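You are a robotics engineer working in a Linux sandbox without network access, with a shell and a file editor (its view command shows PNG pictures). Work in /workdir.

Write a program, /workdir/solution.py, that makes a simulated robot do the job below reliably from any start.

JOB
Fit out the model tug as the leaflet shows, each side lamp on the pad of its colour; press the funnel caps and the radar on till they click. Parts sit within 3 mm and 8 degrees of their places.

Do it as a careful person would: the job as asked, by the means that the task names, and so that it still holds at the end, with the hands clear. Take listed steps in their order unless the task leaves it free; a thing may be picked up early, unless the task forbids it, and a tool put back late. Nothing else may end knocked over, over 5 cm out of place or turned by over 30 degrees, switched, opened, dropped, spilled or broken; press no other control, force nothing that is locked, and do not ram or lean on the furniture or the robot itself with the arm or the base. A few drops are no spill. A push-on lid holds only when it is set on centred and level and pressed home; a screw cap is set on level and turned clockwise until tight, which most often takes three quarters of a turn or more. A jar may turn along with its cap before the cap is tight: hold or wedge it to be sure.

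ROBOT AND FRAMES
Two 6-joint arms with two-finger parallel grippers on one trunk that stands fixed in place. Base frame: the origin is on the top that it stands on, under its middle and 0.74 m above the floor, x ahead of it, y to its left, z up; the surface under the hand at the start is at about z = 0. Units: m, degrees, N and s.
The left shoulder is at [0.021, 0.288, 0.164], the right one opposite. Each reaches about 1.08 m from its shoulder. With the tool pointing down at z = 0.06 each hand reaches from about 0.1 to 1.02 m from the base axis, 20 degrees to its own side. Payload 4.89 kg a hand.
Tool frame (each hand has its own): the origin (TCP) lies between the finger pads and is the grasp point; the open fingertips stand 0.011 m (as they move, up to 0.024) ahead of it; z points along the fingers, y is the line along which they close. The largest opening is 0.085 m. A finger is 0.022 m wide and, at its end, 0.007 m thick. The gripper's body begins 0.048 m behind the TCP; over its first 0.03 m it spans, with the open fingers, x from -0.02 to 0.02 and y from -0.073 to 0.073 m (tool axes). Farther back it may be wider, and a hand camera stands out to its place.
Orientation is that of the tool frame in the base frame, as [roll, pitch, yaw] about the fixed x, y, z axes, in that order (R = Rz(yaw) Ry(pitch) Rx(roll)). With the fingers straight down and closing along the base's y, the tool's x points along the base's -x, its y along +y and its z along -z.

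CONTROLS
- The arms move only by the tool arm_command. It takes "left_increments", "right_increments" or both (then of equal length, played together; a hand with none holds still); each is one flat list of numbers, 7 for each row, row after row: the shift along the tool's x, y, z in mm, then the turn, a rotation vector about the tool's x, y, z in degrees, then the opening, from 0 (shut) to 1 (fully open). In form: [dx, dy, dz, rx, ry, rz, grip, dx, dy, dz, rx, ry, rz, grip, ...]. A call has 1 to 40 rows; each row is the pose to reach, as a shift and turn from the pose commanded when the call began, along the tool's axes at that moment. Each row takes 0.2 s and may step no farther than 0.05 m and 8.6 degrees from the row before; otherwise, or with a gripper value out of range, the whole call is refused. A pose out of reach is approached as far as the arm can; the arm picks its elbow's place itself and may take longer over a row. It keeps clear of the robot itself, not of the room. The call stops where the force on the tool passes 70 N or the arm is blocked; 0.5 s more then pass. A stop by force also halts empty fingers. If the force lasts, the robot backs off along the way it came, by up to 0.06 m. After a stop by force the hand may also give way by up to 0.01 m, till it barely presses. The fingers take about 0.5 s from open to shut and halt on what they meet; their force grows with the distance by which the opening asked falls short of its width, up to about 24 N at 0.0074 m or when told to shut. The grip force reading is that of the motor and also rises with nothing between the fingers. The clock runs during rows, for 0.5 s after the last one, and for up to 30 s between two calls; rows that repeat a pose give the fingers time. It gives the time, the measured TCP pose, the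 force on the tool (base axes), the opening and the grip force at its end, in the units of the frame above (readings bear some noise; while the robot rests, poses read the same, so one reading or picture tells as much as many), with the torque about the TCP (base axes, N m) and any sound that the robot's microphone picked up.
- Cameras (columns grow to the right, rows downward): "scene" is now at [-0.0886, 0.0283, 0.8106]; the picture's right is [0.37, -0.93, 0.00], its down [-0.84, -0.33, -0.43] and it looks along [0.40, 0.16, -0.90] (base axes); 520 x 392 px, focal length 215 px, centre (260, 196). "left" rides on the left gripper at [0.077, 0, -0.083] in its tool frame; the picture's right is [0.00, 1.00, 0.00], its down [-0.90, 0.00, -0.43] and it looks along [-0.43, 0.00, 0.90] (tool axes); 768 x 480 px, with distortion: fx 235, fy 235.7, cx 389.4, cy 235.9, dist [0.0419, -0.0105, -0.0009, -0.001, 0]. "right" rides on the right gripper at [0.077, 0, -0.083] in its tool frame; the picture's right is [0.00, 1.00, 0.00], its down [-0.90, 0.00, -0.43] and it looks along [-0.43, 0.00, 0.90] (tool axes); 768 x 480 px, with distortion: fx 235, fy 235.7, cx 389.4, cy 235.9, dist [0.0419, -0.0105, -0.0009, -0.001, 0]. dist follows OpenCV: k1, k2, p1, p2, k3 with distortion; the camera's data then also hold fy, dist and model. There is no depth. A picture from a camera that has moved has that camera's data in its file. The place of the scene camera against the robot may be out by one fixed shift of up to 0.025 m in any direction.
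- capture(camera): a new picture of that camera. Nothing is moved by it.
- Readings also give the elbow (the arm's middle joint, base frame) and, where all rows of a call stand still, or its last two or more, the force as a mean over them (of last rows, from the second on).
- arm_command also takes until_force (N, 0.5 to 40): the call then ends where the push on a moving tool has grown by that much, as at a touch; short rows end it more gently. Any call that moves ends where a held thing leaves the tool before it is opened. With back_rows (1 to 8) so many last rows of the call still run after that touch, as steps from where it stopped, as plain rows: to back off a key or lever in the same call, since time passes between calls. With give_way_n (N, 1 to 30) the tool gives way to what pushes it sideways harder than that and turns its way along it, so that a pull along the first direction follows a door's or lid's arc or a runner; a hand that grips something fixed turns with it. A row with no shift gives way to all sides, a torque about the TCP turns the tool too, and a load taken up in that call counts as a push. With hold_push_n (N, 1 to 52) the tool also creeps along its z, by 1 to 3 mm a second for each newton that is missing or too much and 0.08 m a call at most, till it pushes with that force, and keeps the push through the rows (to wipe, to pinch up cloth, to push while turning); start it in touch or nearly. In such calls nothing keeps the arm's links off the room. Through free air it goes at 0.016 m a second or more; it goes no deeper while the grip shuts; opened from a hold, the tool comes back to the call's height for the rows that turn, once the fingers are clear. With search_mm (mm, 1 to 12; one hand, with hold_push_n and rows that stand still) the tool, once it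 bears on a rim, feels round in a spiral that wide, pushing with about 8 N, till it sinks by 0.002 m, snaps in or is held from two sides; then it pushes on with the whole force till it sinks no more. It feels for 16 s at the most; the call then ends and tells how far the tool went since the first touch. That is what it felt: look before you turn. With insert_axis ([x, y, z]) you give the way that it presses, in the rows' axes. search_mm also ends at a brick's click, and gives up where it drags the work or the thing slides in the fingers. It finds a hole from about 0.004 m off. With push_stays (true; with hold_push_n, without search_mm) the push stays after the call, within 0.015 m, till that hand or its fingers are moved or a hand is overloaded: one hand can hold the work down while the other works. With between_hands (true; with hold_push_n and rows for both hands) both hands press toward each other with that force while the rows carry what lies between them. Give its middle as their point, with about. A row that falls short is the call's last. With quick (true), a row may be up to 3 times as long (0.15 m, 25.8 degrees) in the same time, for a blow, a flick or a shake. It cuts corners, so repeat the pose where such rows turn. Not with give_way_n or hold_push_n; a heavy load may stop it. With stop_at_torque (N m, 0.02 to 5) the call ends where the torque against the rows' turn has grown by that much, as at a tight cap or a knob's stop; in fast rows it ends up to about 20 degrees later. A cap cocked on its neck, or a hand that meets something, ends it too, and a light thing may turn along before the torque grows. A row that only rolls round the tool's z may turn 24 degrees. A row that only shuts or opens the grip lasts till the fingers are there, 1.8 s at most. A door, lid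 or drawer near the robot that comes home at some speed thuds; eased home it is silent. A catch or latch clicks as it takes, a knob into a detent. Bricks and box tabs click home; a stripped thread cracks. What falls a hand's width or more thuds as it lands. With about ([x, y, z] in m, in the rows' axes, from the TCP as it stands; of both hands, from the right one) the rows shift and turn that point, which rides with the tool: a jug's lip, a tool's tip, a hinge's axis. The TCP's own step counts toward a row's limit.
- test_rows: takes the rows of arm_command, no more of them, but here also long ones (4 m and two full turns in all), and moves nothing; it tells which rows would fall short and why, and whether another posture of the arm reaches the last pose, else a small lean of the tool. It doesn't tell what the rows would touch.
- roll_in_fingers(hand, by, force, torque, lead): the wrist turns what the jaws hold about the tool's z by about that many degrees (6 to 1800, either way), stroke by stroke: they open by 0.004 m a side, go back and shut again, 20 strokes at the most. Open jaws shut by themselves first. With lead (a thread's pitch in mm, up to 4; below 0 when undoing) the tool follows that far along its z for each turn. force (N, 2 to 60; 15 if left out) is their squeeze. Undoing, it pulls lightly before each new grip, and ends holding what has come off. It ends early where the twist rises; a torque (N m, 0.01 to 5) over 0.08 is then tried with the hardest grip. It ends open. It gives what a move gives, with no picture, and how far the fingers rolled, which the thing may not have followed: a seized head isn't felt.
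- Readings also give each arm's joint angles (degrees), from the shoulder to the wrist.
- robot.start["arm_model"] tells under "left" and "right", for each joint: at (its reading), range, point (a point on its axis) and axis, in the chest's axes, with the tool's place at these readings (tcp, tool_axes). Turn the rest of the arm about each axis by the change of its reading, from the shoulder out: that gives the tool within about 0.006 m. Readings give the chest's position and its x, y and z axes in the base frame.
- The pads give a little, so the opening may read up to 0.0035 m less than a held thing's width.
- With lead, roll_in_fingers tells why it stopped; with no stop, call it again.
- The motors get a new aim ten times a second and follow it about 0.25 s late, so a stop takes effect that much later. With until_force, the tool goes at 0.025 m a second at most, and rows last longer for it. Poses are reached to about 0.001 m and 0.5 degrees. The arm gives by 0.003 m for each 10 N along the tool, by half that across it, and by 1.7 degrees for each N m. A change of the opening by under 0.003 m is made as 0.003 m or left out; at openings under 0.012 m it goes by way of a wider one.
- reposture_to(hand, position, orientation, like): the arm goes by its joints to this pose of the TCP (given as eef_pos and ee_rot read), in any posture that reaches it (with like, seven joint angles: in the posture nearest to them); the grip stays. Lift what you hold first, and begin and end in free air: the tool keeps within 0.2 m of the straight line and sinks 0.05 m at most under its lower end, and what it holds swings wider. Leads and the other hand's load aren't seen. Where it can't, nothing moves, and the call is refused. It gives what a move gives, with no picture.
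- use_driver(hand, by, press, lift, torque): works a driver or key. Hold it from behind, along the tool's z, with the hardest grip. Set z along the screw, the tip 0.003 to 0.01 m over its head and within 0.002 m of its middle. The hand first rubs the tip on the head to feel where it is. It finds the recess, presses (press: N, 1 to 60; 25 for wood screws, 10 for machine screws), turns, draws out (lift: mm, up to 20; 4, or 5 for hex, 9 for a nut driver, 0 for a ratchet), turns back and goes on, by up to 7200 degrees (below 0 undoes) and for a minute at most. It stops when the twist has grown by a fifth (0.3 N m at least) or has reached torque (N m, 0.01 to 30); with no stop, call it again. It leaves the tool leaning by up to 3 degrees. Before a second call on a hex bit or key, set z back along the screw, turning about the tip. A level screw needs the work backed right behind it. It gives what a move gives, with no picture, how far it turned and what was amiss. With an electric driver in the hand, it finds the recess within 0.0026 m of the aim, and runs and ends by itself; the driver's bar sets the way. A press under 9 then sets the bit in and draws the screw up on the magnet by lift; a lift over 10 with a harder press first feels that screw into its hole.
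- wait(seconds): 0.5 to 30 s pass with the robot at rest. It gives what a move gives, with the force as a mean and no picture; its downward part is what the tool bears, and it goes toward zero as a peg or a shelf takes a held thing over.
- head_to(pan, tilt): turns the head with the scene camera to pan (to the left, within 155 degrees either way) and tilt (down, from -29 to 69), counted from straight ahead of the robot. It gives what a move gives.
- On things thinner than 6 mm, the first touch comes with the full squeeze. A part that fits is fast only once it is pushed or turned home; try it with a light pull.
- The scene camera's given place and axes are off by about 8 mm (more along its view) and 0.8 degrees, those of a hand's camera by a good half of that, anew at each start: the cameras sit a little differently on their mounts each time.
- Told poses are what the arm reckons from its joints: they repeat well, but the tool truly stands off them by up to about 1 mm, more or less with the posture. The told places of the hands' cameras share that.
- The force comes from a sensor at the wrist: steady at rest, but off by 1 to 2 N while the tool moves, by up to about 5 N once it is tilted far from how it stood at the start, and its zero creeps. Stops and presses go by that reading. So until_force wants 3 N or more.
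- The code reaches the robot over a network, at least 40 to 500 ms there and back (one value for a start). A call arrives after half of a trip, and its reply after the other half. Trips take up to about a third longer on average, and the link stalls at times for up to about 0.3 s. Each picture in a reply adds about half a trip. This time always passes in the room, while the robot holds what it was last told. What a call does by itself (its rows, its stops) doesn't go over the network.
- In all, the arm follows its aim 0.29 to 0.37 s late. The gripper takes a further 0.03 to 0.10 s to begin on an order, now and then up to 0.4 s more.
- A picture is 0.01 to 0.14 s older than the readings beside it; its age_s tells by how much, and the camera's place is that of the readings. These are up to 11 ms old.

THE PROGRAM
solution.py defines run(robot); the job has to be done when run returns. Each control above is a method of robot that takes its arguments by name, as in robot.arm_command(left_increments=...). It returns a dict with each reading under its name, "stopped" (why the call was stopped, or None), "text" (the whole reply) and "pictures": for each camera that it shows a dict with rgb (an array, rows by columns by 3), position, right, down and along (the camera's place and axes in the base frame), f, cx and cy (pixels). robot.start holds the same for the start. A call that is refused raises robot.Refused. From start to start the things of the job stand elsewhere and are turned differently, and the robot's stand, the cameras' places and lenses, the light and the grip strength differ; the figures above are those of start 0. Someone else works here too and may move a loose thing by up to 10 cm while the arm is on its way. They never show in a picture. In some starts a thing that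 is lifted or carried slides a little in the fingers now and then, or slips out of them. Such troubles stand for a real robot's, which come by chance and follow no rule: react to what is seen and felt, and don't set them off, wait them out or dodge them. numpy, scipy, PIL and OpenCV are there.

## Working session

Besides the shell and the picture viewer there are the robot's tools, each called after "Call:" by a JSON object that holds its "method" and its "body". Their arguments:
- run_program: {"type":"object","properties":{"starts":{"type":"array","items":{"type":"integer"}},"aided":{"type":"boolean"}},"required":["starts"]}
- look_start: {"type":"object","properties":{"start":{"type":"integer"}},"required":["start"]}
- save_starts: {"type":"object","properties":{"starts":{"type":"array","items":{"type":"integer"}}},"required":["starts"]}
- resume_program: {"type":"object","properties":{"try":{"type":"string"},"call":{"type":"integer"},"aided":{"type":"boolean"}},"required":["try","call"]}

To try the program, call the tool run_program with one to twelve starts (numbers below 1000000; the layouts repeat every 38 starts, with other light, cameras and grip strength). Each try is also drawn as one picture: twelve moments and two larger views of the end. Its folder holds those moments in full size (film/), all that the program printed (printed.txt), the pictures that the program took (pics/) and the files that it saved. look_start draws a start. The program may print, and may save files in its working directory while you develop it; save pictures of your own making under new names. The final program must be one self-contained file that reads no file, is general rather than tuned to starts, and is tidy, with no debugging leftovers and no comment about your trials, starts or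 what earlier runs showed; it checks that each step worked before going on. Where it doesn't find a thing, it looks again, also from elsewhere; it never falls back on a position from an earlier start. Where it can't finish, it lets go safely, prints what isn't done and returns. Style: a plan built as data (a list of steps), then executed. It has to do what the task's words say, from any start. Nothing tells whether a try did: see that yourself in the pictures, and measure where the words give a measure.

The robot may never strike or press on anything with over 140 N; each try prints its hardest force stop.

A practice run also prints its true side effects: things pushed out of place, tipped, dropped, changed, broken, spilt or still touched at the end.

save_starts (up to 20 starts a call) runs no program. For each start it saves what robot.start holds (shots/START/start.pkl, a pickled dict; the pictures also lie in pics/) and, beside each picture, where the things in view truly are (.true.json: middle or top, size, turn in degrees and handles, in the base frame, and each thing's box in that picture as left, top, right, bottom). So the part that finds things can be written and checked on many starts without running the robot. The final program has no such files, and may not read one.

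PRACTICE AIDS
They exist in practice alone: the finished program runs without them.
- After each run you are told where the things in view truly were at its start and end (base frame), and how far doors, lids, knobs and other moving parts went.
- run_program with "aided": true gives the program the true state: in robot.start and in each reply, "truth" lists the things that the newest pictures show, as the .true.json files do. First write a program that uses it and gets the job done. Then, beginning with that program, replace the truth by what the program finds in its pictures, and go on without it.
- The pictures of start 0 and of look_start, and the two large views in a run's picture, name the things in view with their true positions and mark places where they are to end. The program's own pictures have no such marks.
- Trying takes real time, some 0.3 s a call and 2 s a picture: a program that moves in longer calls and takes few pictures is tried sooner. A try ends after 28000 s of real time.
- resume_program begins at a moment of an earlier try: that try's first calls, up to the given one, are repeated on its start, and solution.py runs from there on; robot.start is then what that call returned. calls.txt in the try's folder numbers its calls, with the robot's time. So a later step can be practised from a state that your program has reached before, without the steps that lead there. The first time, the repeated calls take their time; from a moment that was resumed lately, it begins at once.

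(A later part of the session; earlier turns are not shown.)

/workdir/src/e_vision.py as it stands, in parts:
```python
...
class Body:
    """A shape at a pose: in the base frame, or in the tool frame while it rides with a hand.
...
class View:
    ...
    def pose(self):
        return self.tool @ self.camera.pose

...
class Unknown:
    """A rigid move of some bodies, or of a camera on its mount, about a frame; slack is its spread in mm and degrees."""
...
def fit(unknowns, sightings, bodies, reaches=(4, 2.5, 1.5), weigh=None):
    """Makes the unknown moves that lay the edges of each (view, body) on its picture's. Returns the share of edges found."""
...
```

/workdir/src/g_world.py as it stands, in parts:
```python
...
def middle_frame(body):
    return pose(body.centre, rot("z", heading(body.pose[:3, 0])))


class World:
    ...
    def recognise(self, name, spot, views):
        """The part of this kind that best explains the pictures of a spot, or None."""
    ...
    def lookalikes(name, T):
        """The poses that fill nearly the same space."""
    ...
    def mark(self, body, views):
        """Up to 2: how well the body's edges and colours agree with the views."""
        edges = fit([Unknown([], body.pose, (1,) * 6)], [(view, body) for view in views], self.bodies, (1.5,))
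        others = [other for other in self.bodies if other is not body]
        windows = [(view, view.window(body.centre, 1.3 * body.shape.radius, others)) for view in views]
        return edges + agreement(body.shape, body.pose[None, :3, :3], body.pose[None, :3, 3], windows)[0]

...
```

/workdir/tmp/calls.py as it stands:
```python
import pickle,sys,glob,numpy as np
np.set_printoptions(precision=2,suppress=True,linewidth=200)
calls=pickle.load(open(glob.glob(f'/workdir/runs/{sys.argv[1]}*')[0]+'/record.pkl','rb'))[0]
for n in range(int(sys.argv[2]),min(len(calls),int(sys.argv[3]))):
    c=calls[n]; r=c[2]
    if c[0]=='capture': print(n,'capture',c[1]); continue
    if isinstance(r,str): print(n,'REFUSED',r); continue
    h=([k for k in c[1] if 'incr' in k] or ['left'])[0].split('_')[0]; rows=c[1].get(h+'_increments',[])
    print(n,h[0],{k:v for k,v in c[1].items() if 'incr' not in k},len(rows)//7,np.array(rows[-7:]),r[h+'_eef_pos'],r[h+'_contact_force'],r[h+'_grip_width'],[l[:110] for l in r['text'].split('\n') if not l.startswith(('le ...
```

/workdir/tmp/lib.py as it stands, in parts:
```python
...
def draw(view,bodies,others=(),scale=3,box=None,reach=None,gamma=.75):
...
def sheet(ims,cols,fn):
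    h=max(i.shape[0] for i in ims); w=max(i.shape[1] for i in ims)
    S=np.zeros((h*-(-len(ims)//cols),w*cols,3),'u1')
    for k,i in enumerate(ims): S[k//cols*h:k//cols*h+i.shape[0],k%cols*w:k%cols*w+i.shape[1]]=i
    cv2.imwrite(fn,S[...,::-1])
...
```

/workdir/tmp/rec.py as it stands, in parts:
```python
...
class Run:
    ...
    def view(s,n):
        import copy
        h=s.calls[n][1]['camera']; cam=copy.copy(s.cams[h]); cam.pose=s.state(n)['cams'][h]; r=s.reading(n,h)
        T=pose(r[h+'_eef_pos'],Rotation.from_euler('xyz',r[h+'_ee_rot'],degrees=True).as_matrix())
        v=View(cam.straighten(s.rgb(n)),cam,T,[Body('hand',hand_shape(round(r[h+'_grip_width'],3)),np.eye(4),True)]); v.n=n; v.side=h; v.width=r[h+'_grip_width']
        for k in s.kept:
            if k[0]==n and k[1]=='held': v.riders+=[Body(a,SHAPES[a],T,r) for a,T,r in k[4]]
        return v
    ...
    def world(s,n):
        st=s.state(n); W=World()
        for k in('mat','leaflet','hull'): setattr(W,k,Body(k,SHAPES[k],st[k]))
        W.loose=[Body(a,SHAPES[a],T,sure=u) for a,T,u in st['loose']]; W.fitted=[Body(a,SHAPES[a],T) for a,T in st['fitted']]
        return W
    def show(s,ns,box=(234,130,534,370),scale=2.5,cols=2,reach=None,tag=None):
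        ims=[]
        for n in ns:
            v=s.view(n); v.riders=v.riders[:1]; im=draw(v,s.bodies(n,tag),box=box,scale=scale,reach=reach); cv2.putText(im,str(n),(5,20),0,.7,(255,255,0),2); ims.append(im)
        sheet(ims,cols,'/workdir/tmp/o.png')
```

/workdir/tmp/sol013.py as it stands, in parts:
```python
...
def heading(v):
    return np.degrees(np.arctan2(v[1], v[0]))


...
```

View /workdir/runs/017_start42/film.png

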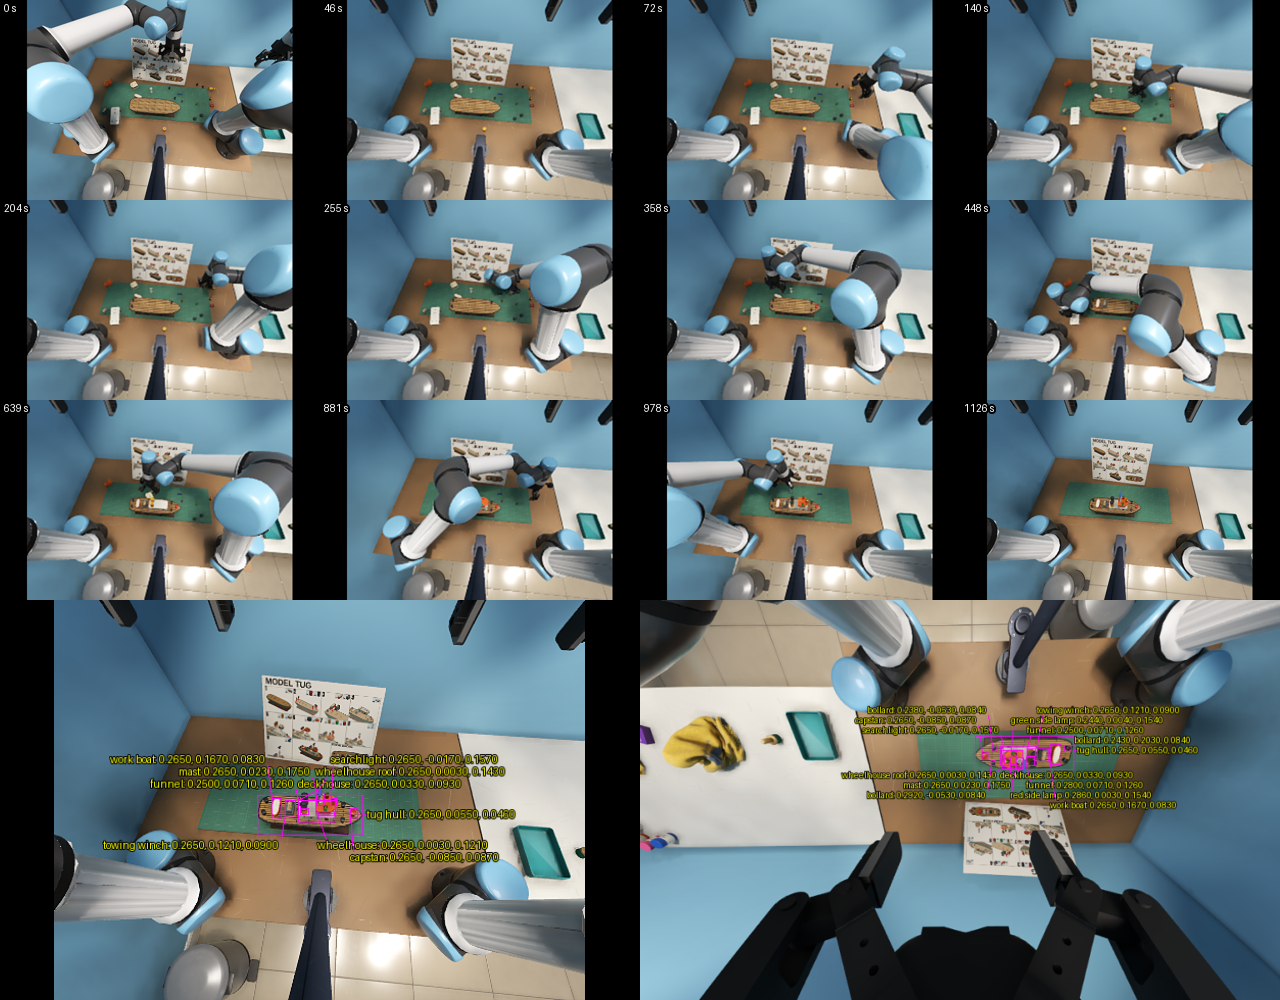

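```bash
cd /workdir; ls runs/017_start42 runs/017_start42/film; grep -v -E " (held|hull|settled|width|at grasp|lined up|confirm) " runs/017_start53/log.txt | cut -c1-220 | head -120
```

```text
runs/017_start42:
calls.txt
film
film.png
log.txt
pics
printed.txt
record.pkl
solution.py

runs/017_start42/film:
00_0s.png
01_46s.png
02_72s.png
03_140s.png
04_204s.png
05_255s.png
06_358s.png
07_448s.png
08_639s.png
09_881s.png
10_978s.png
11_1126s.png
6 11s room 0.12 0.35 0.24
45 77s room 0.21 0.34 0.27
45 77s STEP 0 bollard cpu 25.39 MB 246
45 77s move bollard final right at [ 362. -181.   18.] w16 tilt0 lean0>6 sure=True
59 126s lowered [0.7 0.3 0.2]
62 129s sits bollard 0.68 1.32 [0.0 -0.0 0.1 -0.4 0.3 -0.0]
62 129s STEP 1 bollard cpu 26.24 MB 246
62 129s move bollard final right at [403. -89.  18.] w16 tilt0 lean12>9 sure=True
76 156s lowered [0.3 0.1 0.4]
79 159s sits bollard 0.80 1.24 [0.0 -0.3 0.1 -0.1 0.4 -0.0]
79 159s STEP 2 bollard cpu 27.18 MB 246
79 159s move bollard final right at [367. -52.  18.] w16 tilt0 lean0>6 sure=True
93 184s lowered [1.3 -0.6 -0.9]
96 188s sits bollard 0.90 1.30 [-0.1 0.1 0.2 -0.1 -0.2 0.3]
96 188s STEP 3 bollard cpu 27.98 MB 246
96 188s move bollard final right at [407. 125.  18.] w16 tilt0 lean0>6 sure=True
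103 199s TROUBLE the part slipped out of the fingers
113 220s inspect bollard 1.24 [-0.5 0.1 0.6 -0.2 0.3 -109.1] 0.31
113 220s move bollard final right at [407. 126.  19.] w16 tilt0 lean0>6 sure=True
126 243s lowered [-0.0 -0.1 0.1]
129 246s sits bollard 0.96 1.24 [-0.0 -0.1 0.2 -0.0 0.1 -0.0]
129 246s STEP 4 capstan cpu 29.77 MB 246
129 246s move capstan final right at [ 276. -110.   20.] w22 tilt0 lean0>6 sure=True
143 269s lowered [-0.3 0.0 -0.5]
146 272s sits capstan 1.31 1.30 [0.2 0.2 -0.2 0.8 -0.4 0.6]
146 272s STEP 5 work boat cpu 30.64 MB 246
146 272s move work boat final right at [409. 289.  17.] w24 tilt0 lean0>6 sure=False
152 284s inspect work boat 0.86 [0.3 -0.2 0.6 -0.4 0.3 -0.3] 0.48
152 284s move work boat final right at [409. 289.  17.] w24 tilt0 lean0>6 sure=True
167 312s lowered [0.3 -0.0 -0.0]
170 315s sits work boat 1.05 0.86 [-0.0 0.2 0.3 1.3 0.2 -0.0]
170 315s STEP 6 winch cpu 32.01 MB 246
170 315s move winch final right at [409. 473.  23.] w42 tilt0 lean12>12 sure=False
177 331s inspect winch 0.81 [0.3 0.1 0.7 0.8 -0.3 -0.4] 0.44
177 331s move winch final right at [409. 473.  24.] w42 tilt0 lean25>24 sure=True
179 334s TROUBLE the winch is not where it was
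179 334s move winch final right at [409. 473.  24.] w42 tilt0 lean25>24 sure=False
186 349s inspect winch 0.86 [-0.0 -0.1 -0.3 -0.0 -0.1 0.1] 0.25
186 349s move winch final right at [409. 473.  24.] w42 tilt0 lean25>24 sure=True
188 352s TROUBLE the winch is not where it was
188 352s move winch final right at [409. 473.  24.] w42 tilt0 lean12>12 sure=False
195 367s inspect winch 0.84 [0.1 0.1 -0.0 0.5 0.2 -180.0] 0.18
195 367s move winch final right at [409. 473.  24.] w42 tilt0 lean25>24 sure=True
197 371s TROUBLE the winch is not where it was
197 371s move winch final right at [409. 473.  24.] w42 tilt0 lean25>24 sure=False
204 385s inspect winch 0.84 [0.1 0.0 -0.0 -1.0 -0.3 180.0] 0.29
204 385s move winch final right at [409. 473.  24.] w42 tilt0 lean25>24 sure=True
206 389s TROUBLE the winch is not where it was
206 389s move winch final right at [409. 473.  24.] w42 tilt0 lean25>24 sure=False
213 403s inspect winch 0.83 [0.2 -0.1 0.1 0.3 -0.4 -179.6] 0.36
213 403s move winch final right at [409. 473.  24.] w42 tilt0 lean25>24 sure=True
215 407s TROUBLE the winch is not where it was
215 407s move winch final right at [409. 473.  24.] w42 tilt0 lean25>24 sure=False
222 421s inspect winch 0.86 [-0.0 -0.2 0.0 0.2 -0.2 -179.9] 0.16
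222 421s move winch final right at [409. 473.  24.] w42 tilt0 lean25>24 sure=True
224 425s TROUBLE the winch is not where it was
224 425s move winch final right at [409. 473.  24.] w42 tilt0 lean25>24 sure=False
231 439s inspect winch 0.85 [0.1 -0.1 -0.2 1.0 0.2 -180.0] 0.48
231 439s move winch final right at [409. 473.  24.] w42 tilt0 lean25>24 sure=True
245 465s lowered [-0.5 0.6 0.9]
248 468s sits winch 0.80 0.85 [-0.2 0.3 0.2 0.7 0.1 0.4]
248 468s STEP 7 deckhouse cpu 40.95 MB 246
248 468s move deckhouse final right at [437. 383.  26.] w58 tilt0 lean12>15 sure=False
254 481s inspect deckhouse 1.11 [-0.0 0.3 0.3 -0.1 0.0 -179.9] 0.20
254 481s move deckhouse final right at [437. 383.  26.] w58 tilt0 lean12>12 sure=True
268 508s lowered [-0.2 -0.4 -0.6]
271 512s sits deckhouse 1.22 1.11 [-0.2 -0.1 -0.1 -0.3 0.1 -0.0]
271 512s STEP 8 funnel cpu 42.96 MB 246
271 512s move funnel final right at [ 295. -279.   31.] w22 tilt0 lean0>6 sure=False
277 525s inspect funnel 1.07 [-0.2 -0.0 0.4 -0.3 0.2 109.8] 0.13
277 525s move funnel final right at [ 295. -279.   32.] w22 tilt0 lean0>6 sure=True
293 554s lowered [0.2 0.5 0.2]
296 557s sits funnel 0.83 1.07 [0.1 -0.2 0.0 -0.5 -0.1 -0.5]
296 557s STEP 9 funnel cpu 45.24 MB 246
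296 557s move funnel aside right at [ 161. -128.   11.] w22 tilt90 lean43>47 sure=False
303 575s inspect funnel 1.08 [-0.1 -0.0 -0.0 -0.4 0.2 36.1] 89.94
303 575s move funnel aside right at [ 161. -128.   11.] w22 tilt90 lean43>47 sure=True
318 608s move funnel final right at [ 236. -133.   32.] w22 tilt0 lean0>6 sure=True
332 633s lowered [0.6 0.3 0.3]
335 637s sits funnel 0.94 1.08 [0.5 0.6 -0.1 0.5 -0.1 -0.1]
335 637s STEP 10 wheelhouse cpu 48.78 MB 246
335 637s move wheelhouse final right at [419. 207.  27.] w46 tilt0 lean0>7 sure=False
341 648s inspect wheelhouse 1.21 [0.3 0.0 0.2 -0.0 -0.3 -0.0] 0.31
341 648s move wheelhouse final right at [419. 207.  27.] w46 tilt0 lean0>7 sure=True
356 674s lowered [0.4 0.3 9.2]
361 680s lowered [0.4 -0.5 8.8]
362 698s searched [-1.5 -2.0 8.0] []
367 704s lowered [0.7 0.3 9.4]
368 721s searched [-0.7 1.3 8.1] []
373 727s lowered [0.8 -0.0 9.4]
374 744s searched [-1.0 -4.5 9.0] []
375 746s REPLY None ['heard: thud']
376 747s TROUBLE the wheelhouse does not go onto its peg
381 756s SLID 0.08 0.36 [-0.2 0.1 4.6] [0.2 0.4 0.1]
385 765s move wheelhouse final right at [334. 187.  27.] w46 tilt0 lean0>6 sure=True
400 788s lowered [0.2 -0.1 9.6]
405 794s lowered [-0.4 0.3 9.6]
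406 812s searched [-1.5 -0.5 8.4] []
412 819s lowered [-0.5 0.8 9.9]
413 836s searched [-1.5 -1.1 8.8] []
419 844s lowered [0.7 0.3 10.6]
420 861s searched [4.9 -3.7 9.9] []
422 864s TROUBLE the wheelhouse does not go onto its peg
431 882s move wheelhouse final right at [336. 186.  27.] w46 tilt0 lean0>7 sure=True
446 905s lowered [-0.5 0.1 10.6]
451 911s lowered [-0.5 0.2 11.1]
452 928s searched [0.6 -2.1 10.1] []
457 934s lowered [0.0 0.5 11.6]
458 952s searched [-1.3 -1.5 10.6] []
463 958s lowered [-0.1 0.2 11.5]
464 975s searched [2.1 -5.5 11.2] []
466 977s TROUBLE the wheelhouse does not go onto its peg
475 996s move wheelhouse final right at [335. 186.  27.] w46 tilt0 lean0>7 sure=True
489 1018s lowered [-0.1 1.0 11.0]
494 1024s lowered [0.6 0.1 11.3]
495 1041s searched [-1.0 -0.2 9.7] []
500 1047s lowered [0.3 0.6 11.8]
501 1064s searched [-2.0 -1.0 10.9] []
506 1070s lowered [-0.3 0.6 11.0]
507 1088s searched [5.3 2.2 9.7] []
```

```bash
cd /workdir; ls -l --time-style=full-iso runs/017_start*/log.txt runs/017_start42/pics | cut -c30- | sed -n '1,8p;$p'; for s in 42 44; do grep -v -E " (held|hull|settled|width|at grasp|lined up|confirm|STEP) " runs/017_start$s/log.txt | cut -c1-170; done
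```

```text
5 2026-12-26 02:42:01.872835026 +0000 runs/017_start42/log.txt
0 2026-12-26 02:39:51.417515197 +0000 runs/017_start44/log.txt
4 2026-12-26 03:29:13.691503519 +0000 runs/017_start53/log.txt



74 1970-01-01 00:00:00.000000000 +0000 000_left.json
76 1970-01-01 00:00:00.000000000 +0000 000_left.png
83 1970-01-01 00:00:00.000000000 +0000 646_left.png
6 12s room 0.18 0.19 0.28
45 74s room 0.19 0.30 0.25
45 74s move bollard final right at [ 505. -252.   10.] w16 tilt0 lean0>0 sure=True
60 125s lowered [-0.0 0.1 0.8]
63 129s sits bollard 0.79 0.93 [0.1 0.0 0.1 -0.1 -0.1 -0.2]
63 129s move bollard final right at [362. -80.  18.] w16 tilt0 lean0>0 sure=True
76 151s lowered [0.1 -0.0 0.7]
79 154s sits bollard 0.97 1.09 [0.1 -0.1 0.1 -0.0 0.0 -0.1]
79 154s move bollard final right at [448. -35.  18.] w16 tilt0 lean0>0 sure=True
93 176s lowered [0.1 0.1 0.5]
96 179s sits bollard 0.90 1.15 [0.2 -0.0 0.0 -0.2 -0.0 0.1]
96 179s move bollard aside left at [ 486. -296.    7.] w16 tilt70 lean8>62 sure=False
102 191s inspect bollard 1.02 [-1.0 -1.6 -0.1 11.8 19.2 177.6] 84.35
102 191s move bollard aside right at [ 486. -296.    7.] w16 tilt84 lean0>6 sure=True
112 213s SLID 0.21 0.32 [-0.4 -0.1 -0.3] [0.0 3.1 0.1]
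116 222s move bollard aside right at [ 435. -265.   15.] w16 tilt90 lean35>55 sure=False
122 232s inspect bollard 1.17 [-0.1 -1.3 -0.5 -4.8 -3.1 -74.9] 85.31
122 232s move bollard aside right at [ 435. -265.   15.] w16 tilt85 lean30>55 sure=True
136 258s move bollard final right at [ 434. -264.   18.] w16 tilt0 lean0>0 sure=True
149 280s lowered [0.1 0.4 0.3]
152 284s sits bollard 1.04 1.17 [0.2 0.1 0.0 -0.0 -0.0 -0.1]
152 284s move capstan aside right at [ 329. -349.    9.] w22 tilt85 lean50>35 sure=False
158 296s inspect capstan 1.13 [-0.6 0.9 -0.3 1.9 -0.5 97.3] 86.24
158 296s move capstan aside right at [ 329. -349.   10.] w22 tilt86 lean51>35 sure=True
172 324s move capstan final right at [ 434. -264.   21.] w22 tilt0 lean0>0 sure=True
186 346s lowered [0.1 0.4 -0.1]
189 349s sits capstan 1.30 1.13 [0.0 0.1 -0.2 0.3 -0.0 0.3]
189 349s move work boat final right at [354. 191.  17.] w24 tilt0 lean25>25 sure=False
196 364s inspect work boat 0.92 [0.1 0.0 0.4 -0.3 -0.1 0.2] 0.30
196 364s move work boat final right at [354. 191.  17.] w24 tilt0 lean25>25 sure=True
209 386s lowered [-0.2 -0.1 0.5]
212 389s sits work boat 1.06 0.92 [-0.1 0.0 -0.2 1.1 0.1 -0.4]
212 389s move winch final right at [222. 401.  24.] w28 tilt0 lean12>12 sure=False
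218 401s inspect winch 0.82 [0.0 0.4 -0.3 0.0 0.1 -179.7] 0.09
218 401s move winch final right at [222. 401.  23.] w28 tilt0 lean12>12 sure=True
232 425s lowered [0.4 -0.0 0.4]
235 428s sits winch 0.72 0.82 [-0.0 -0.2 -0.0 -0.4 0.1 -0.9]
235 428s move deckhouse final right at [189. 318.  25.] w58 tilt7 lean5>12 sure=False
242 442s inspect deckhouse 1.23 [-0.4 -0.1 0.1 -0.4 -0.1 -0.0] 6.92
242 442s move deckhouse final right at [188. 318.  25.] w58 tilt7 lean5>12 sure=True
256 465s lowered [-0.0 0.2 -0.1]
259 469s sits deckhouse 1.38 1.23 [-0.1 0.1 -0.2 0.3 0.1 0.1]
259 469s move funnel final right at [127. -18.  24.] w22 tilt0 lean12>12 sure=True
272 492s lowered [0.1 0.3 0.7]
275 495s sits funnel 1.03 1.07 [0.4 0.3 -0.2 0.2 -0.3 1.9]
275 495s move funnel aside right at [ 476. -365.   10.] w22 tilt89 lean34>55 sure=False
282 508s inspect funnel 1.07 [-0.5 -0.9 -0.1 -0.9 0.3 5.5] 90.39
282 508s move funnel aside right at [ 476. -365.   11.] w22 tilt90 lean35>55 sure=True
297 540s move funnel final right at [ 435. -264.   32.] w22 tilt0 lean0>0 sure=True
311 564s lowered [-0.4 0.3 0.8]
314 568s sits funnel 0.87 1.07 [-0.2 0.1 0.1 0.1 0.2 -0.6]
314 568s move wheelhouse final right at [443. 238.  27.] w46 tilt0 lean0>0 sure=False
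320 579s inspect wheelhouse 1.16 [0.1 -0.1 -0.2 -0.2 0.0 0.0] 0.24
320 579s move wheelhouse final right at [443. 238.  27.] w46 tilt0 lean0>0 sure=True
328 596s TROUBLE the part slipped out of the fingers
338 614s inspect wheelhouse 0.46 [-18.7 -42.9 0.1 0.5 -0.4 114.7] 0.58
338 614s move wheelhouse aside right at [359. 109.  27.] w6 tilt0 lean0>0 sure=False
345 653s inspect wheelhouse 0.95 [-0.0 -0.0 0.2 -0.3 0.0 0.0] 0.21
345 653s move wheelhouse aside right at [359. 109.  27.] w6 tilt0 lean0>0 sure=True
358 695s move wheelhouse final right at [395. 196.  27.] w46 tilt0 lean0>0 sure=True
373 719s lowered [0.4 -0.1 0.2]
376 722s sits wheelhouse 0.67 0.95 [0.7 -0.0 -0.9 0.0 -0.1 0.3]
376 722s move funnel cap final left at [ 246. -266.   16.] w23 tilt0 lean0>0 sure=True
393 756s lowered [0.0 0.2 1.2]
396 759s sits funnel cap 0.91 1.10 [0.0 0.4 -0.2 -0.5 0.4 -1.6]
399 766s REPLY stopped in row 18 (left hand): the force on the tool changed by as much as was asked; the commanded pose now lies on the row's line, as far along as the to
399 766s pressed 32 [-1.0 0.4 -0.5 -0.1 -0.3 -0.1] True
400 768s move funnel cap final left at [ 218. -219.   16.] w23 tilt0 lean0>0 sure=True
414 792s lowered [0.5 0.4 0.3]
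417 796s sits funnel cap 0.75 1.12 [0.0 0.2 -0.1 0.2 0.5 -0.6]
420 803s REPLY stopped in row 19 (left hand): the force on the tool changed by as much as was asked; the commanded pose now lies on the row's line, as far along as the to
420 803s pressed 32 [-0.9 -0.0 -0.3 -0.1 0.2 -0.0] True
421 805s move roof final left at [453. 450.  17.] w58 tilt13 lean9>12 sure=False
427 817s inspect roof 1.04 [0.2 -0.0 0.6 -0.5 -0.7 0.6] 12.17
427 817s move roof final left at [453. 450.  18.] w58 tilt12 lean9>12 sure=True
430 826s TROUBLE the roof is not where it was
430 826s move roof final left at [453. 451.  18.] w58 tilt13 lean10>12 sure=False
436 836s inspect roof 0.59 [27.2 -37.6 9.3 9.7 -26.8 -99.5] 12.48
436 836s move roof final left at [461. 502.  11.] w58 tilt0 lean12>12 sure=False
442 847s inspect roof 1.11 [0.1 0.0 -0.1 0.3 0.0 0.0] 0.26
442 847s move roof final left at [461. 503.  11.] w58 tilt0 lean12>12 sure=True
457 873s lowered [0.1 -0.6 0.5]
460 876s sits roof 1.07 1.11 [0.0 0.1 0.0 1.5 -0.3 -0.6]
460 876s move searchlight final left at [ 382. -343.   13.] w14 tilt0 lean0>0 sure=False
467 891s inspect searchlight 0.92 [0.0 -0.3 0.0 0.8 0.5 1.4] 0.92
467 891s move searchlight final left at [ 382. -343.   13.] w14 tilt1 lean1>0 sure=True
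482 917s lowered [0.3 0.2 0.1]
485 920s sits searchlight 0.75 0.92 [0.1 0.2 0.2 -0.2 0.1 -3.7]
485 920s pads green 0 0
485 920s move green lamp final left at [ 329. -238.   18.] w13 tilt0 lean0>0 sure=True
499 944s lowered [-0.3 0.3 0.6]
502 947s sits green lamp 0.80 1.11 [-0.1 0.0 -0.1 -0.1 -0.1 -0.0]
502 947s pads red 0 0
502 947s move red lamp final left at [ 342. -133.   18.] w13 tilt0 lean0>0 sure=True
515 969s lowered [-0.3 0.7 0.6]
518 972s sits red lamp 0.66 0.94 [0.2 0.5 0.1 0.3 -0.3 -0.0]
518 972s move mast final left at [404.  99.  39.] w17 tilt0 lean12>12 sure=True
532 999s lowered [0.0 -0.2 0.5]
535 1002s sits mast 0.97 1.19 [-0.1 -0.5 0.2 -0.6 0.2 -0.7]
535 1002s move radar aside left at [ 409. -117.   16.] w38 tilt90 lean0>0 sure=False
541 1014s inspect radar 1.16 [0.1 1.8 -0.2 0.2 0.5 9.7] 89.82
541 1014s move radar aside left at [ 409. -116.   16.] w39 tilt90 lean0>0 sure=True
555 1042s move radar aside left at [ 375. -124.   16.] w38 tilt90 lean28>62 sure=False
562 1054s inspect radar 1.18 [-0.6 0.3 0.5 0.3 1.4 0.2] 88.69
562 1054s move radar aside left at [ 375. -124.   15.] w38 tilt89 lean34>55 sure=True
577 1085s move radar final left at [ 374. -124.   18.] w38 tilt0 lean0>0 sure=True
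591 1107s lowered [0.6 0.7 1.5]
594 1110s sits radar 0.89 1.18 [0.1 0.2 -0.2 -0.1 0.1 -0.5]
597 1118s REPLY stopped in row 20 (left hand): the force on the tool changed by as much as was asked; the commanded pose now lies on the row's line, as far along as the t
597 1118s pressed 32 [0.1 -0.3 0.0 -0.2 -0.3 -0.0] True
6 10s room 0.25 0.37 0.29
45 70s room 0.26 0.36 0.24
45 70s move bollard final right at [ 306. -199.   18.] w16 tilt0 lean0>3 sure=True
58 114s lowered [0.4 -0.4 -0.5]
61 117s sits bollard 0.99 1.22 [-0.0 -0.0 0.0 -0.1 0.0 0.3]
61 117s move bollard final right at [ 381. -192.   18.] w16 tilt0 lean0>2 sure=True
74 138s lowered [-0.8 -0.1 -1.8]
77 141s sits bollard 0.89 1.27 [0.1 -0.1 0.1 0.1 0.1 0.1]
77 141s move bollard final right at [458. 134.  18.] w16 tilt0 lean0>3 sure=True
91 164s lowered [0.3 0.8 -1.2]
94 167s sits bollard 0.95 1.17 [-0.1 0.2 0.1 0.0 -0.1 -0.2]
94 167s move bollard aside right at [ 492. -139.    8.] w16 tilt80 lean0>10 sure=False
100 183s inspect bollard 0.97 [-0.3 -0.6 0.4 1.9 -6.7 -160.8] 84.67
100 183s move bollard aside right at [ 493. -138.    7.] w16 tilt85 lean0>5 sure=True
114 213s move bollard aside right at [ 396. -105.   16.] w16 tilt90 lean55>35 sure=False
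120 223s inspect bollard 1.07 [0.4 -1.5 -0.5 -5.3 -7.3 -149.5] 84.47
120 223s move bollard aside right at [ 395. -105.   15.] w16 tilt84 lean49>35 sure=True
134 252s move bollard final right at [ 396. -105.   19.] w16 tilt1 lean1>3 sure=True
148 273s lowered [0.4 0.4 -0.4]
151 276s sits bollard 0.95 1.07 [-0.1 -0.0 0.1 0.2 -0.3 0.3]
151 276s move capstan final right at [ 389. -325.   21.] w22 tilt0 lean0>3 sure=True
167 304s lowered [1.0 0.1 -0.4]
170 307s sits capstan 1.31 1.35 [0.2 0.2 0.3 0.4 -0.1 -0.5]
170 307s move work boat final right at [453. 340.  17.] w24 tilt1 lean1>3 sure=False
177 323s inspect work boat 0.90 [-0.1 0.2 0.7 -0.4 1.1 -0.2] 0.25
177 323s move work boat final right at [453. 341.  18.] w24 tilt0 lean0>3 sure=True
192 351s lowered [-0.4 -1.0 -0.8]
195 354s sits work boat 1.10 0.90 [0.0 0.2 -0.1 0.6 -0.1 -0.3]
195 354s move winch final right at [348. 424.  24.] w42 tilt0 lean0>3 sure=False
202 372s inspect winch 0.85 [-0.2 -0.9 1.4 -1.0 0.8 0.3] 1.25
202 372s move winch final right at [348. 425.  25.] w42 tilt1 lean1>3 sure=True
214 391s HULL refit 0.17
217 399s lowered [-0.0 -0.0 0.0]
220 402s sits winch 0.58 0.85 [0.2 0.2 0.8 0.0 0.7 0.5]
220 402s move deckhouse final right at [210. 322.  26.] w58 tilt0 lean0>3 sure=False
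227 415s inspect deckhouse 1.19 [-0.2 -0.3 1.2 0.3 0.1 -0.0] 0.16
227 415s move deckhouse final right at [210. 323.  27.] w58 tilt0 lean0>3 sure=True
242 442s lowered [0.0 0.2 0.4]
245 446s sits deckhouse 1.36 1.19 [-0.0 0.2 -0.2 0.3 -0.0 -0.0]
245 446s move funnel final right at [ 197. -233.   32.] w22 tilt0 lean12>9 sure=False
251 456s inspect funnel 1.17 [-0.2 -0.4 0.4 0.1 0.2 28.1] 0.26
251 456s move funnel final right at [ 197. -233.   32.] w22 tilt0 lean12>9 sure=True
264 481s lowered [-0.4 -0.4 -0.4]
267 484s sits funnel 0.89 1.17 [-0.0 -0.2 -0.0 -0.2 -0.2 0.2]
267 484s move funnel final right at [ 227. -177.   32.] w22 tilt0 lean0>3 sure=True
281 507s lowered [-0.4 0.2 -0.9]
284 510s sits funnel 0.81 1.07 [0.1 0.4 -0.0 0.2 -0.3 -0.6]
284 510s move wheelhouse final left at [225. 458.  24.] w46 tilt14 lean28>24 sure=False
291 523s inspect wheelhouse
291 523s move wheelhouse final right at [287. 492.  20.] w46 tilt0 lean25>24 sure=False
298 536s inspect wheelhouse 1.12 [-0.1 0.3 -0.1 -0.1 0.2 -0.0] 0.48
298 536s move wheelhouse final right at [287. 492.  20.] w46 tilt0 lean25>24 sure=True
313 564s lowered [-0.3 -0.4 -0.1]
316 567s sits wheelhouse 0.93 1.12 [0.0 -0.1 0.0 -0.3 -0.3 -0.1]
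316 567s move funnel cap final right at [ 288. -237.   16.] w23 tilt0 lean0>3 sure=True
330 592s lowered [-0.4 -0.2 1.1]
331 593s REPLY None ['heard: snap']
333 595s sits funnel cap 0.76 1.19 [-0.1 -0.1 0.2 -0.0 0.0 0.5]
333 595s move funnel cap final right at [ 296. -344.   12.] w23 tilt27 lean18>14 sure=False
339 608s inspect funnel cap 1.07 [0.1 0.3 0.2 0.3 0.3 10.5] 27.12
339 608s move funnel cap final right at [ 296. -344.   12.] w23 tilt27 lean18>14 sure=True
354 634s lowered [-0.3 -0.8 1.5]
355 636s REPLY stopped in row 8 (right hand): the force on the tool changed by as much as was asked; the commanded pose now lies on the row's line, as far along as the to
355 636s pushed [-1.0 -0.9 0.7]
358 639s sits funnel cap 1.04 1.07 [-0.1 -0.1 -0.1 0.2 -0.0 0.4]
358 639s move roof final right at [417. 205.  18.] w58 tilt0 lean0>2 sure=False
364 649s inspect roof 1.12 [-0.1 -0.1 0.9 0.2 0.3 -0.1] 0.40
364 649s move roof final right at [417. 206.  19.] w58 tilt0 lean0>2 sure=True
378 672s lowered [0.5 0.4 -0.2]
381 675s sits roof 1.14 1.12 [0.2 0.1 0.3 0.2 -0.2 -0.0]
381 675s move searchlight aside left at [ 175. -313.    7.] w28 tilt93 lean0>3 sure=False
391 702s inspect searchlight 0.96 [0.7 -0.0 -0.2 -0.1 0.1 -1.2] 92.70
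391 702s move searchlight aside left at [ 175. -313.    7.] w28 tilt93 lean0>3 sure=True
404 728s move searchlight aside left at [ 234. -225.   16.] w14 tilt90 lean35>55 sure=False
410 738s inspect searchlight 0.97 [-0.1 0.3 0.5 1.7 -1.8 3.6] 91.33
410 738s move searchlight aside left at [ 234. -225.   15.] w14 tilt91 lean36>55 sure=True
424 764s move searchlight final left at [ 235. -226.   22.] w14 tilt0 lean0>3 sure=True
439 791s lowered [-0.1 0.1 -0.2]
442 794s sits searchlight 0.77 0.97 [0.1 0.2 -0.0 -0.0 -0.0 -0.0]
442 794s pads green 0 0
442 794s move green lamp final left at [ 448. -304.   18.] w13 tilt0 lean12>15 sure=True
455 819s lowered [0.1 -0.4 -0.5]
458 822s sits green lamp 0.82 1.18 [-0.1 -0.0 0.0 -0.2 -0.1 0.0]
458 822s pads red 0 0
458 822s move red lamp final left at [484.  33.  10.] w13 tilt0 lean12>10 sure=True
473 847s lowered [0.2 0.3 -0.4]
476 850s sits red lamp 0.58 0.96 [0.1 0.2 0.0 -0.0 -0.0 -0.1]
476 850s move mast final left at [387. 128.  39.] w17 tilt0 lean12>11 sure=True
490 878s lowered [-0.2 0.5 -0.1]
493 882s sits mast 1.01 1.17 [-0.1 -0.0 -0.1 -0.2 0.0 0.6]
493 882s move radar aside left at [ 354. -260.   16.] w38 tilt91 lean36>55 sure=False
500 899s inspect radar 1.19 [0.1 0.3 -0.2 -0.2 0.7 0.5] 89.86
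500 899s move radar aside left at [ 354. -260.   16.] w38 tilt90 lean35>55 sure=True
515 929s move radar final left at [ 336. -226.   19.] w38 tilt1 lean1>3 sure=True
529 952s lowered [0.6 0.5 0.7]
532 955s sits radar 0.92 1.19 [0.3 -0.1 0.2 -0.1 -1.0 1.0]
535 963s REPLY stopped in row 21 (left hand): the force on the tool changed by as much as was asked; the commanded pose now lies on the row's line, as far along as the to
535 963s pressed 32 [-1.7 0.5 0.5 0.0 -0.6 -0.0] True
```

```bash
cd /workdir; export OMP_NUM_THREADS=1; cat > tmp/dbg2.py <<'E'
exec(open('tmp/rec.py').read())
R=Run('017_start53'); W=R.world(250)
ns=[n for n in range(248,255) if R.calls[n][0]=='capture']; print(ns)
views=[R.view(n) for n in ns[-3:]]
part=[b for b in W.loose if b.name=='deckhouse'][0]; W.loose.remove(part)
ims=[]
for T in (part.pose,)+tuple(World.lookalikes('deckhouse',part.pose)):
    b=Body('deckhouse',part.shape,T)
    e=fit([Unknown([b],middle_frame(b),(2,2,1.5,2,2,8))],[(v,b) for v in views],W.bodies,(3,2,1.5))
    print(heading(T[:3,0]),e,W.mark(b,views))
    ims+=[draw(v,[b],scale=400,reach=1.5) for v in views]
sheet(ims,3,'tmp/o.png')
for k in range(4):
    f=W.recognise('deckhouse',part.centre,views); print(f.mark,heading(f.pose[:3,0]))
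E
python3 tmp/dbg2.py
```

```text
[248, 250, 252, 254]
0.6153142064965017 0.44632150253812813 1.1419922648016634
-179.38468579350354 0.3855554484659751 1.1116039263254909
1.1367767797538768 0.7323587166800342
1.108369728688475 -179.254067577422
1.1252048488549933 0.7335633186785934
1.1393083398297712 0.7307978253485168
```

View /workdir/tmp/o.png

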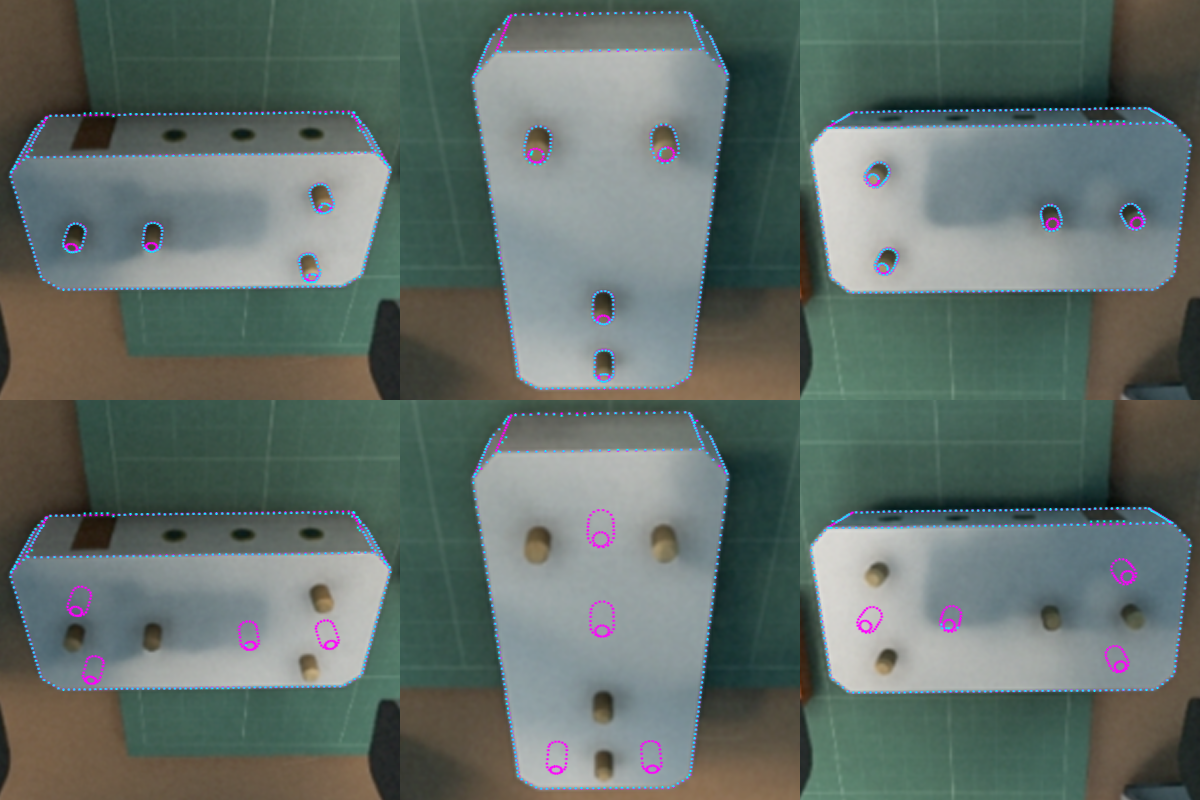

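```bash
cd /workdir; export OMP_NUM_THREADS=1; grep -h confirm runs/017_start*/log.txt | awk '{printf "%.2f ", $4/$5} END {print ""}'; grep confirm runs/017_start53/log.txt | sed -n 8,18p; cat > tmp/dbg2.py <<'E'
exec(open('tmp/rec.py').read())
R=Run('017_start53')
R.show([179,188,233,103-1],box=(284,170,484,370),scale=3,reach=1.5)
E
python3 tmp/dbg2.py; python3 tmp/calls.py 017_start53 97 114 | cut -c1-250
```

```text
1.27 1.18 1.12 1.16 1.15 1.21 1.01 1.26 0.98 1.18 1.07 1.05 0.95 1.06 1.06 1.23 1.52 0.85 0.87 -0.10 1.01 1.25 1.01 1.02 0.80 1.01 0.93 1.05 1.05 0.98 1.02 1.04 1.14 1.20 1.04 0.97 1.09 1.05 0.97 1.03 0.91 1.13 1.03 0.98 0.94 0.85 0.97 1.03 0.98 1.15 0.95 1.17 0.98 1.07 0.97 1.11 1.06 1.06 1.02 0.52 0.52 0.52 0.51 0.52 0.53 0.59 1.03 1.08 1.07 0.88 1.02 1.14 1.16 1.15 1.12 1.15 1.16 1.15 1.10 1.15 1.17 1.09 1.12 1.14 1.17 1.13 
179 334s confirm 0.42 0.81 [-0.1 -0.2 -0.2 -0.6 0.3 0.2]
188 352s confirm 0.45 0.86 [-0.0 -0.0 0.1 -0.0 0.2 -0.1]
197 371s confirm 0.44 0.84 [-0.0 -0.0 0.1 -0.2 0.3 -0.1]
206 389s confirm 0.43 0.84 [-0.0 0.0 0.2 0.1 -0.0 -0.2]
215 407s confirm 0.43 0.83 [0.0 0.0 0.0 -0.1 0.1 -0.1]
224 425s confirm 0.46 0.86 [-0.0 -0.0 0.1 -0.1 0.1 -0.1]
233 443s confirm 0.50 0.85 [0.1 0.0 0.0 0.0 -0.7 -0.2]
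256 485s confirm 1.14 1.11 [-0.1 0.0 -0.0 0.0 -0.1 0.0]
279 529s confirm 1.16 1.07 [-0.1 0.1 0.0 0.1 0.1 -3.9]
281 531s confirm 1.14 1.07 [0.0 0.0 0.0 0.0 -0.1 -1.1]
306 584s confirm 0.95 1.08 [-0.1 -0.1 -0.0 0.2 0.0 0.1]
97 r {} 10 [-161.08  -49.73   89.88   -2.09    6.43   42.76    0.4 ] [0.4056, 0.1258, 0.0901] [-0.2, -0.4, 0.1] 0.0341 [] 
98 capture {'camera': 'right'}
99 r {'until_force': 6} 11 [ 0.18  0.06 51.    0.    0.   -0.    0.4 ] [0.4055, 0.1254, 0.0385] [0.3, -0.1, 0.5] 0.0341 [] 
100 r {'until_force': 6} 2 [-0.   0.   4.   0.   0.   0.   0.4] [0.4058, 0.1259, 0.0355] [0.0, -0.1, 0.7] 0.0341 [] 
101 r {} 2 [0. 0. 0. 0. 0. 0. 0.] [0.4058, 0.1258, 0.0356] [-0.2, 0.3, 0.6] 0.0156 [] 
102 capture {'camera': 'right'}
103 r {} 6 [  0.  -0. -55.  -0.   0.   0.   0.] [0.4055, 0.1256, 0.0901] [0.2, -0.6, -0.4] 0.0 ['stopped in row 6 (right hand): the held thing left the tool; the commanded pose is now the measured one'] 
104 r {} 2 [0. 0. 0. 0. 0. 0. 0.] [0.4055, 0.1256, 0.09] [0.0, -0.5, -0.4] 0.0 [] 
105 r {} 2 [0.   0.   0.   0.   0.   0.   0.08] [0.4055, 0.1256, 0.09] [-0.4, -0.3, -0.4] 0.0081 [] 
106 r {} 6 [  0.19  -0.   -55.     0.     0.     0.     0.08] [0.4052, 0.1256, 0.1454] [0.2, 0.0, -0.5] 0.0081 [] 
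107 r {} 5 [ -8.47   0.68  50.71   0.96   4.75 -21.18   1.  ] [0.4136, 0.1275, 0.0947] [0.3, -0.1, 0.1] 0.0852 [] 
108 capture {'camera': 'right'}
109 r {} 19 [  4.66 -14.15   1.81  -5.51 -13.34 -90.1    1.  ] [0.4168, 0.1126, 0.0926] [-0.7, -0.3, -0.1] 0.0852 [] 
110 capture {'camera': 'right'}
111 r {} 20 [-18.58  -3.66   0.75  13.15  12.45 130.45   1.  ] [0.4107, 0.1302, 0.0959] [0.0, -0.2, 0.2] 0.0852 [] 
112 r {} 15 [ 7.29 10.2   2.69  3.02 -9.09 79.37  1.  ] [0.4049, 0.1419, 0.0933] [0.0, -0.1, 0.7] 0.0852 [] 
113 capture {'camera': 'right'}
```

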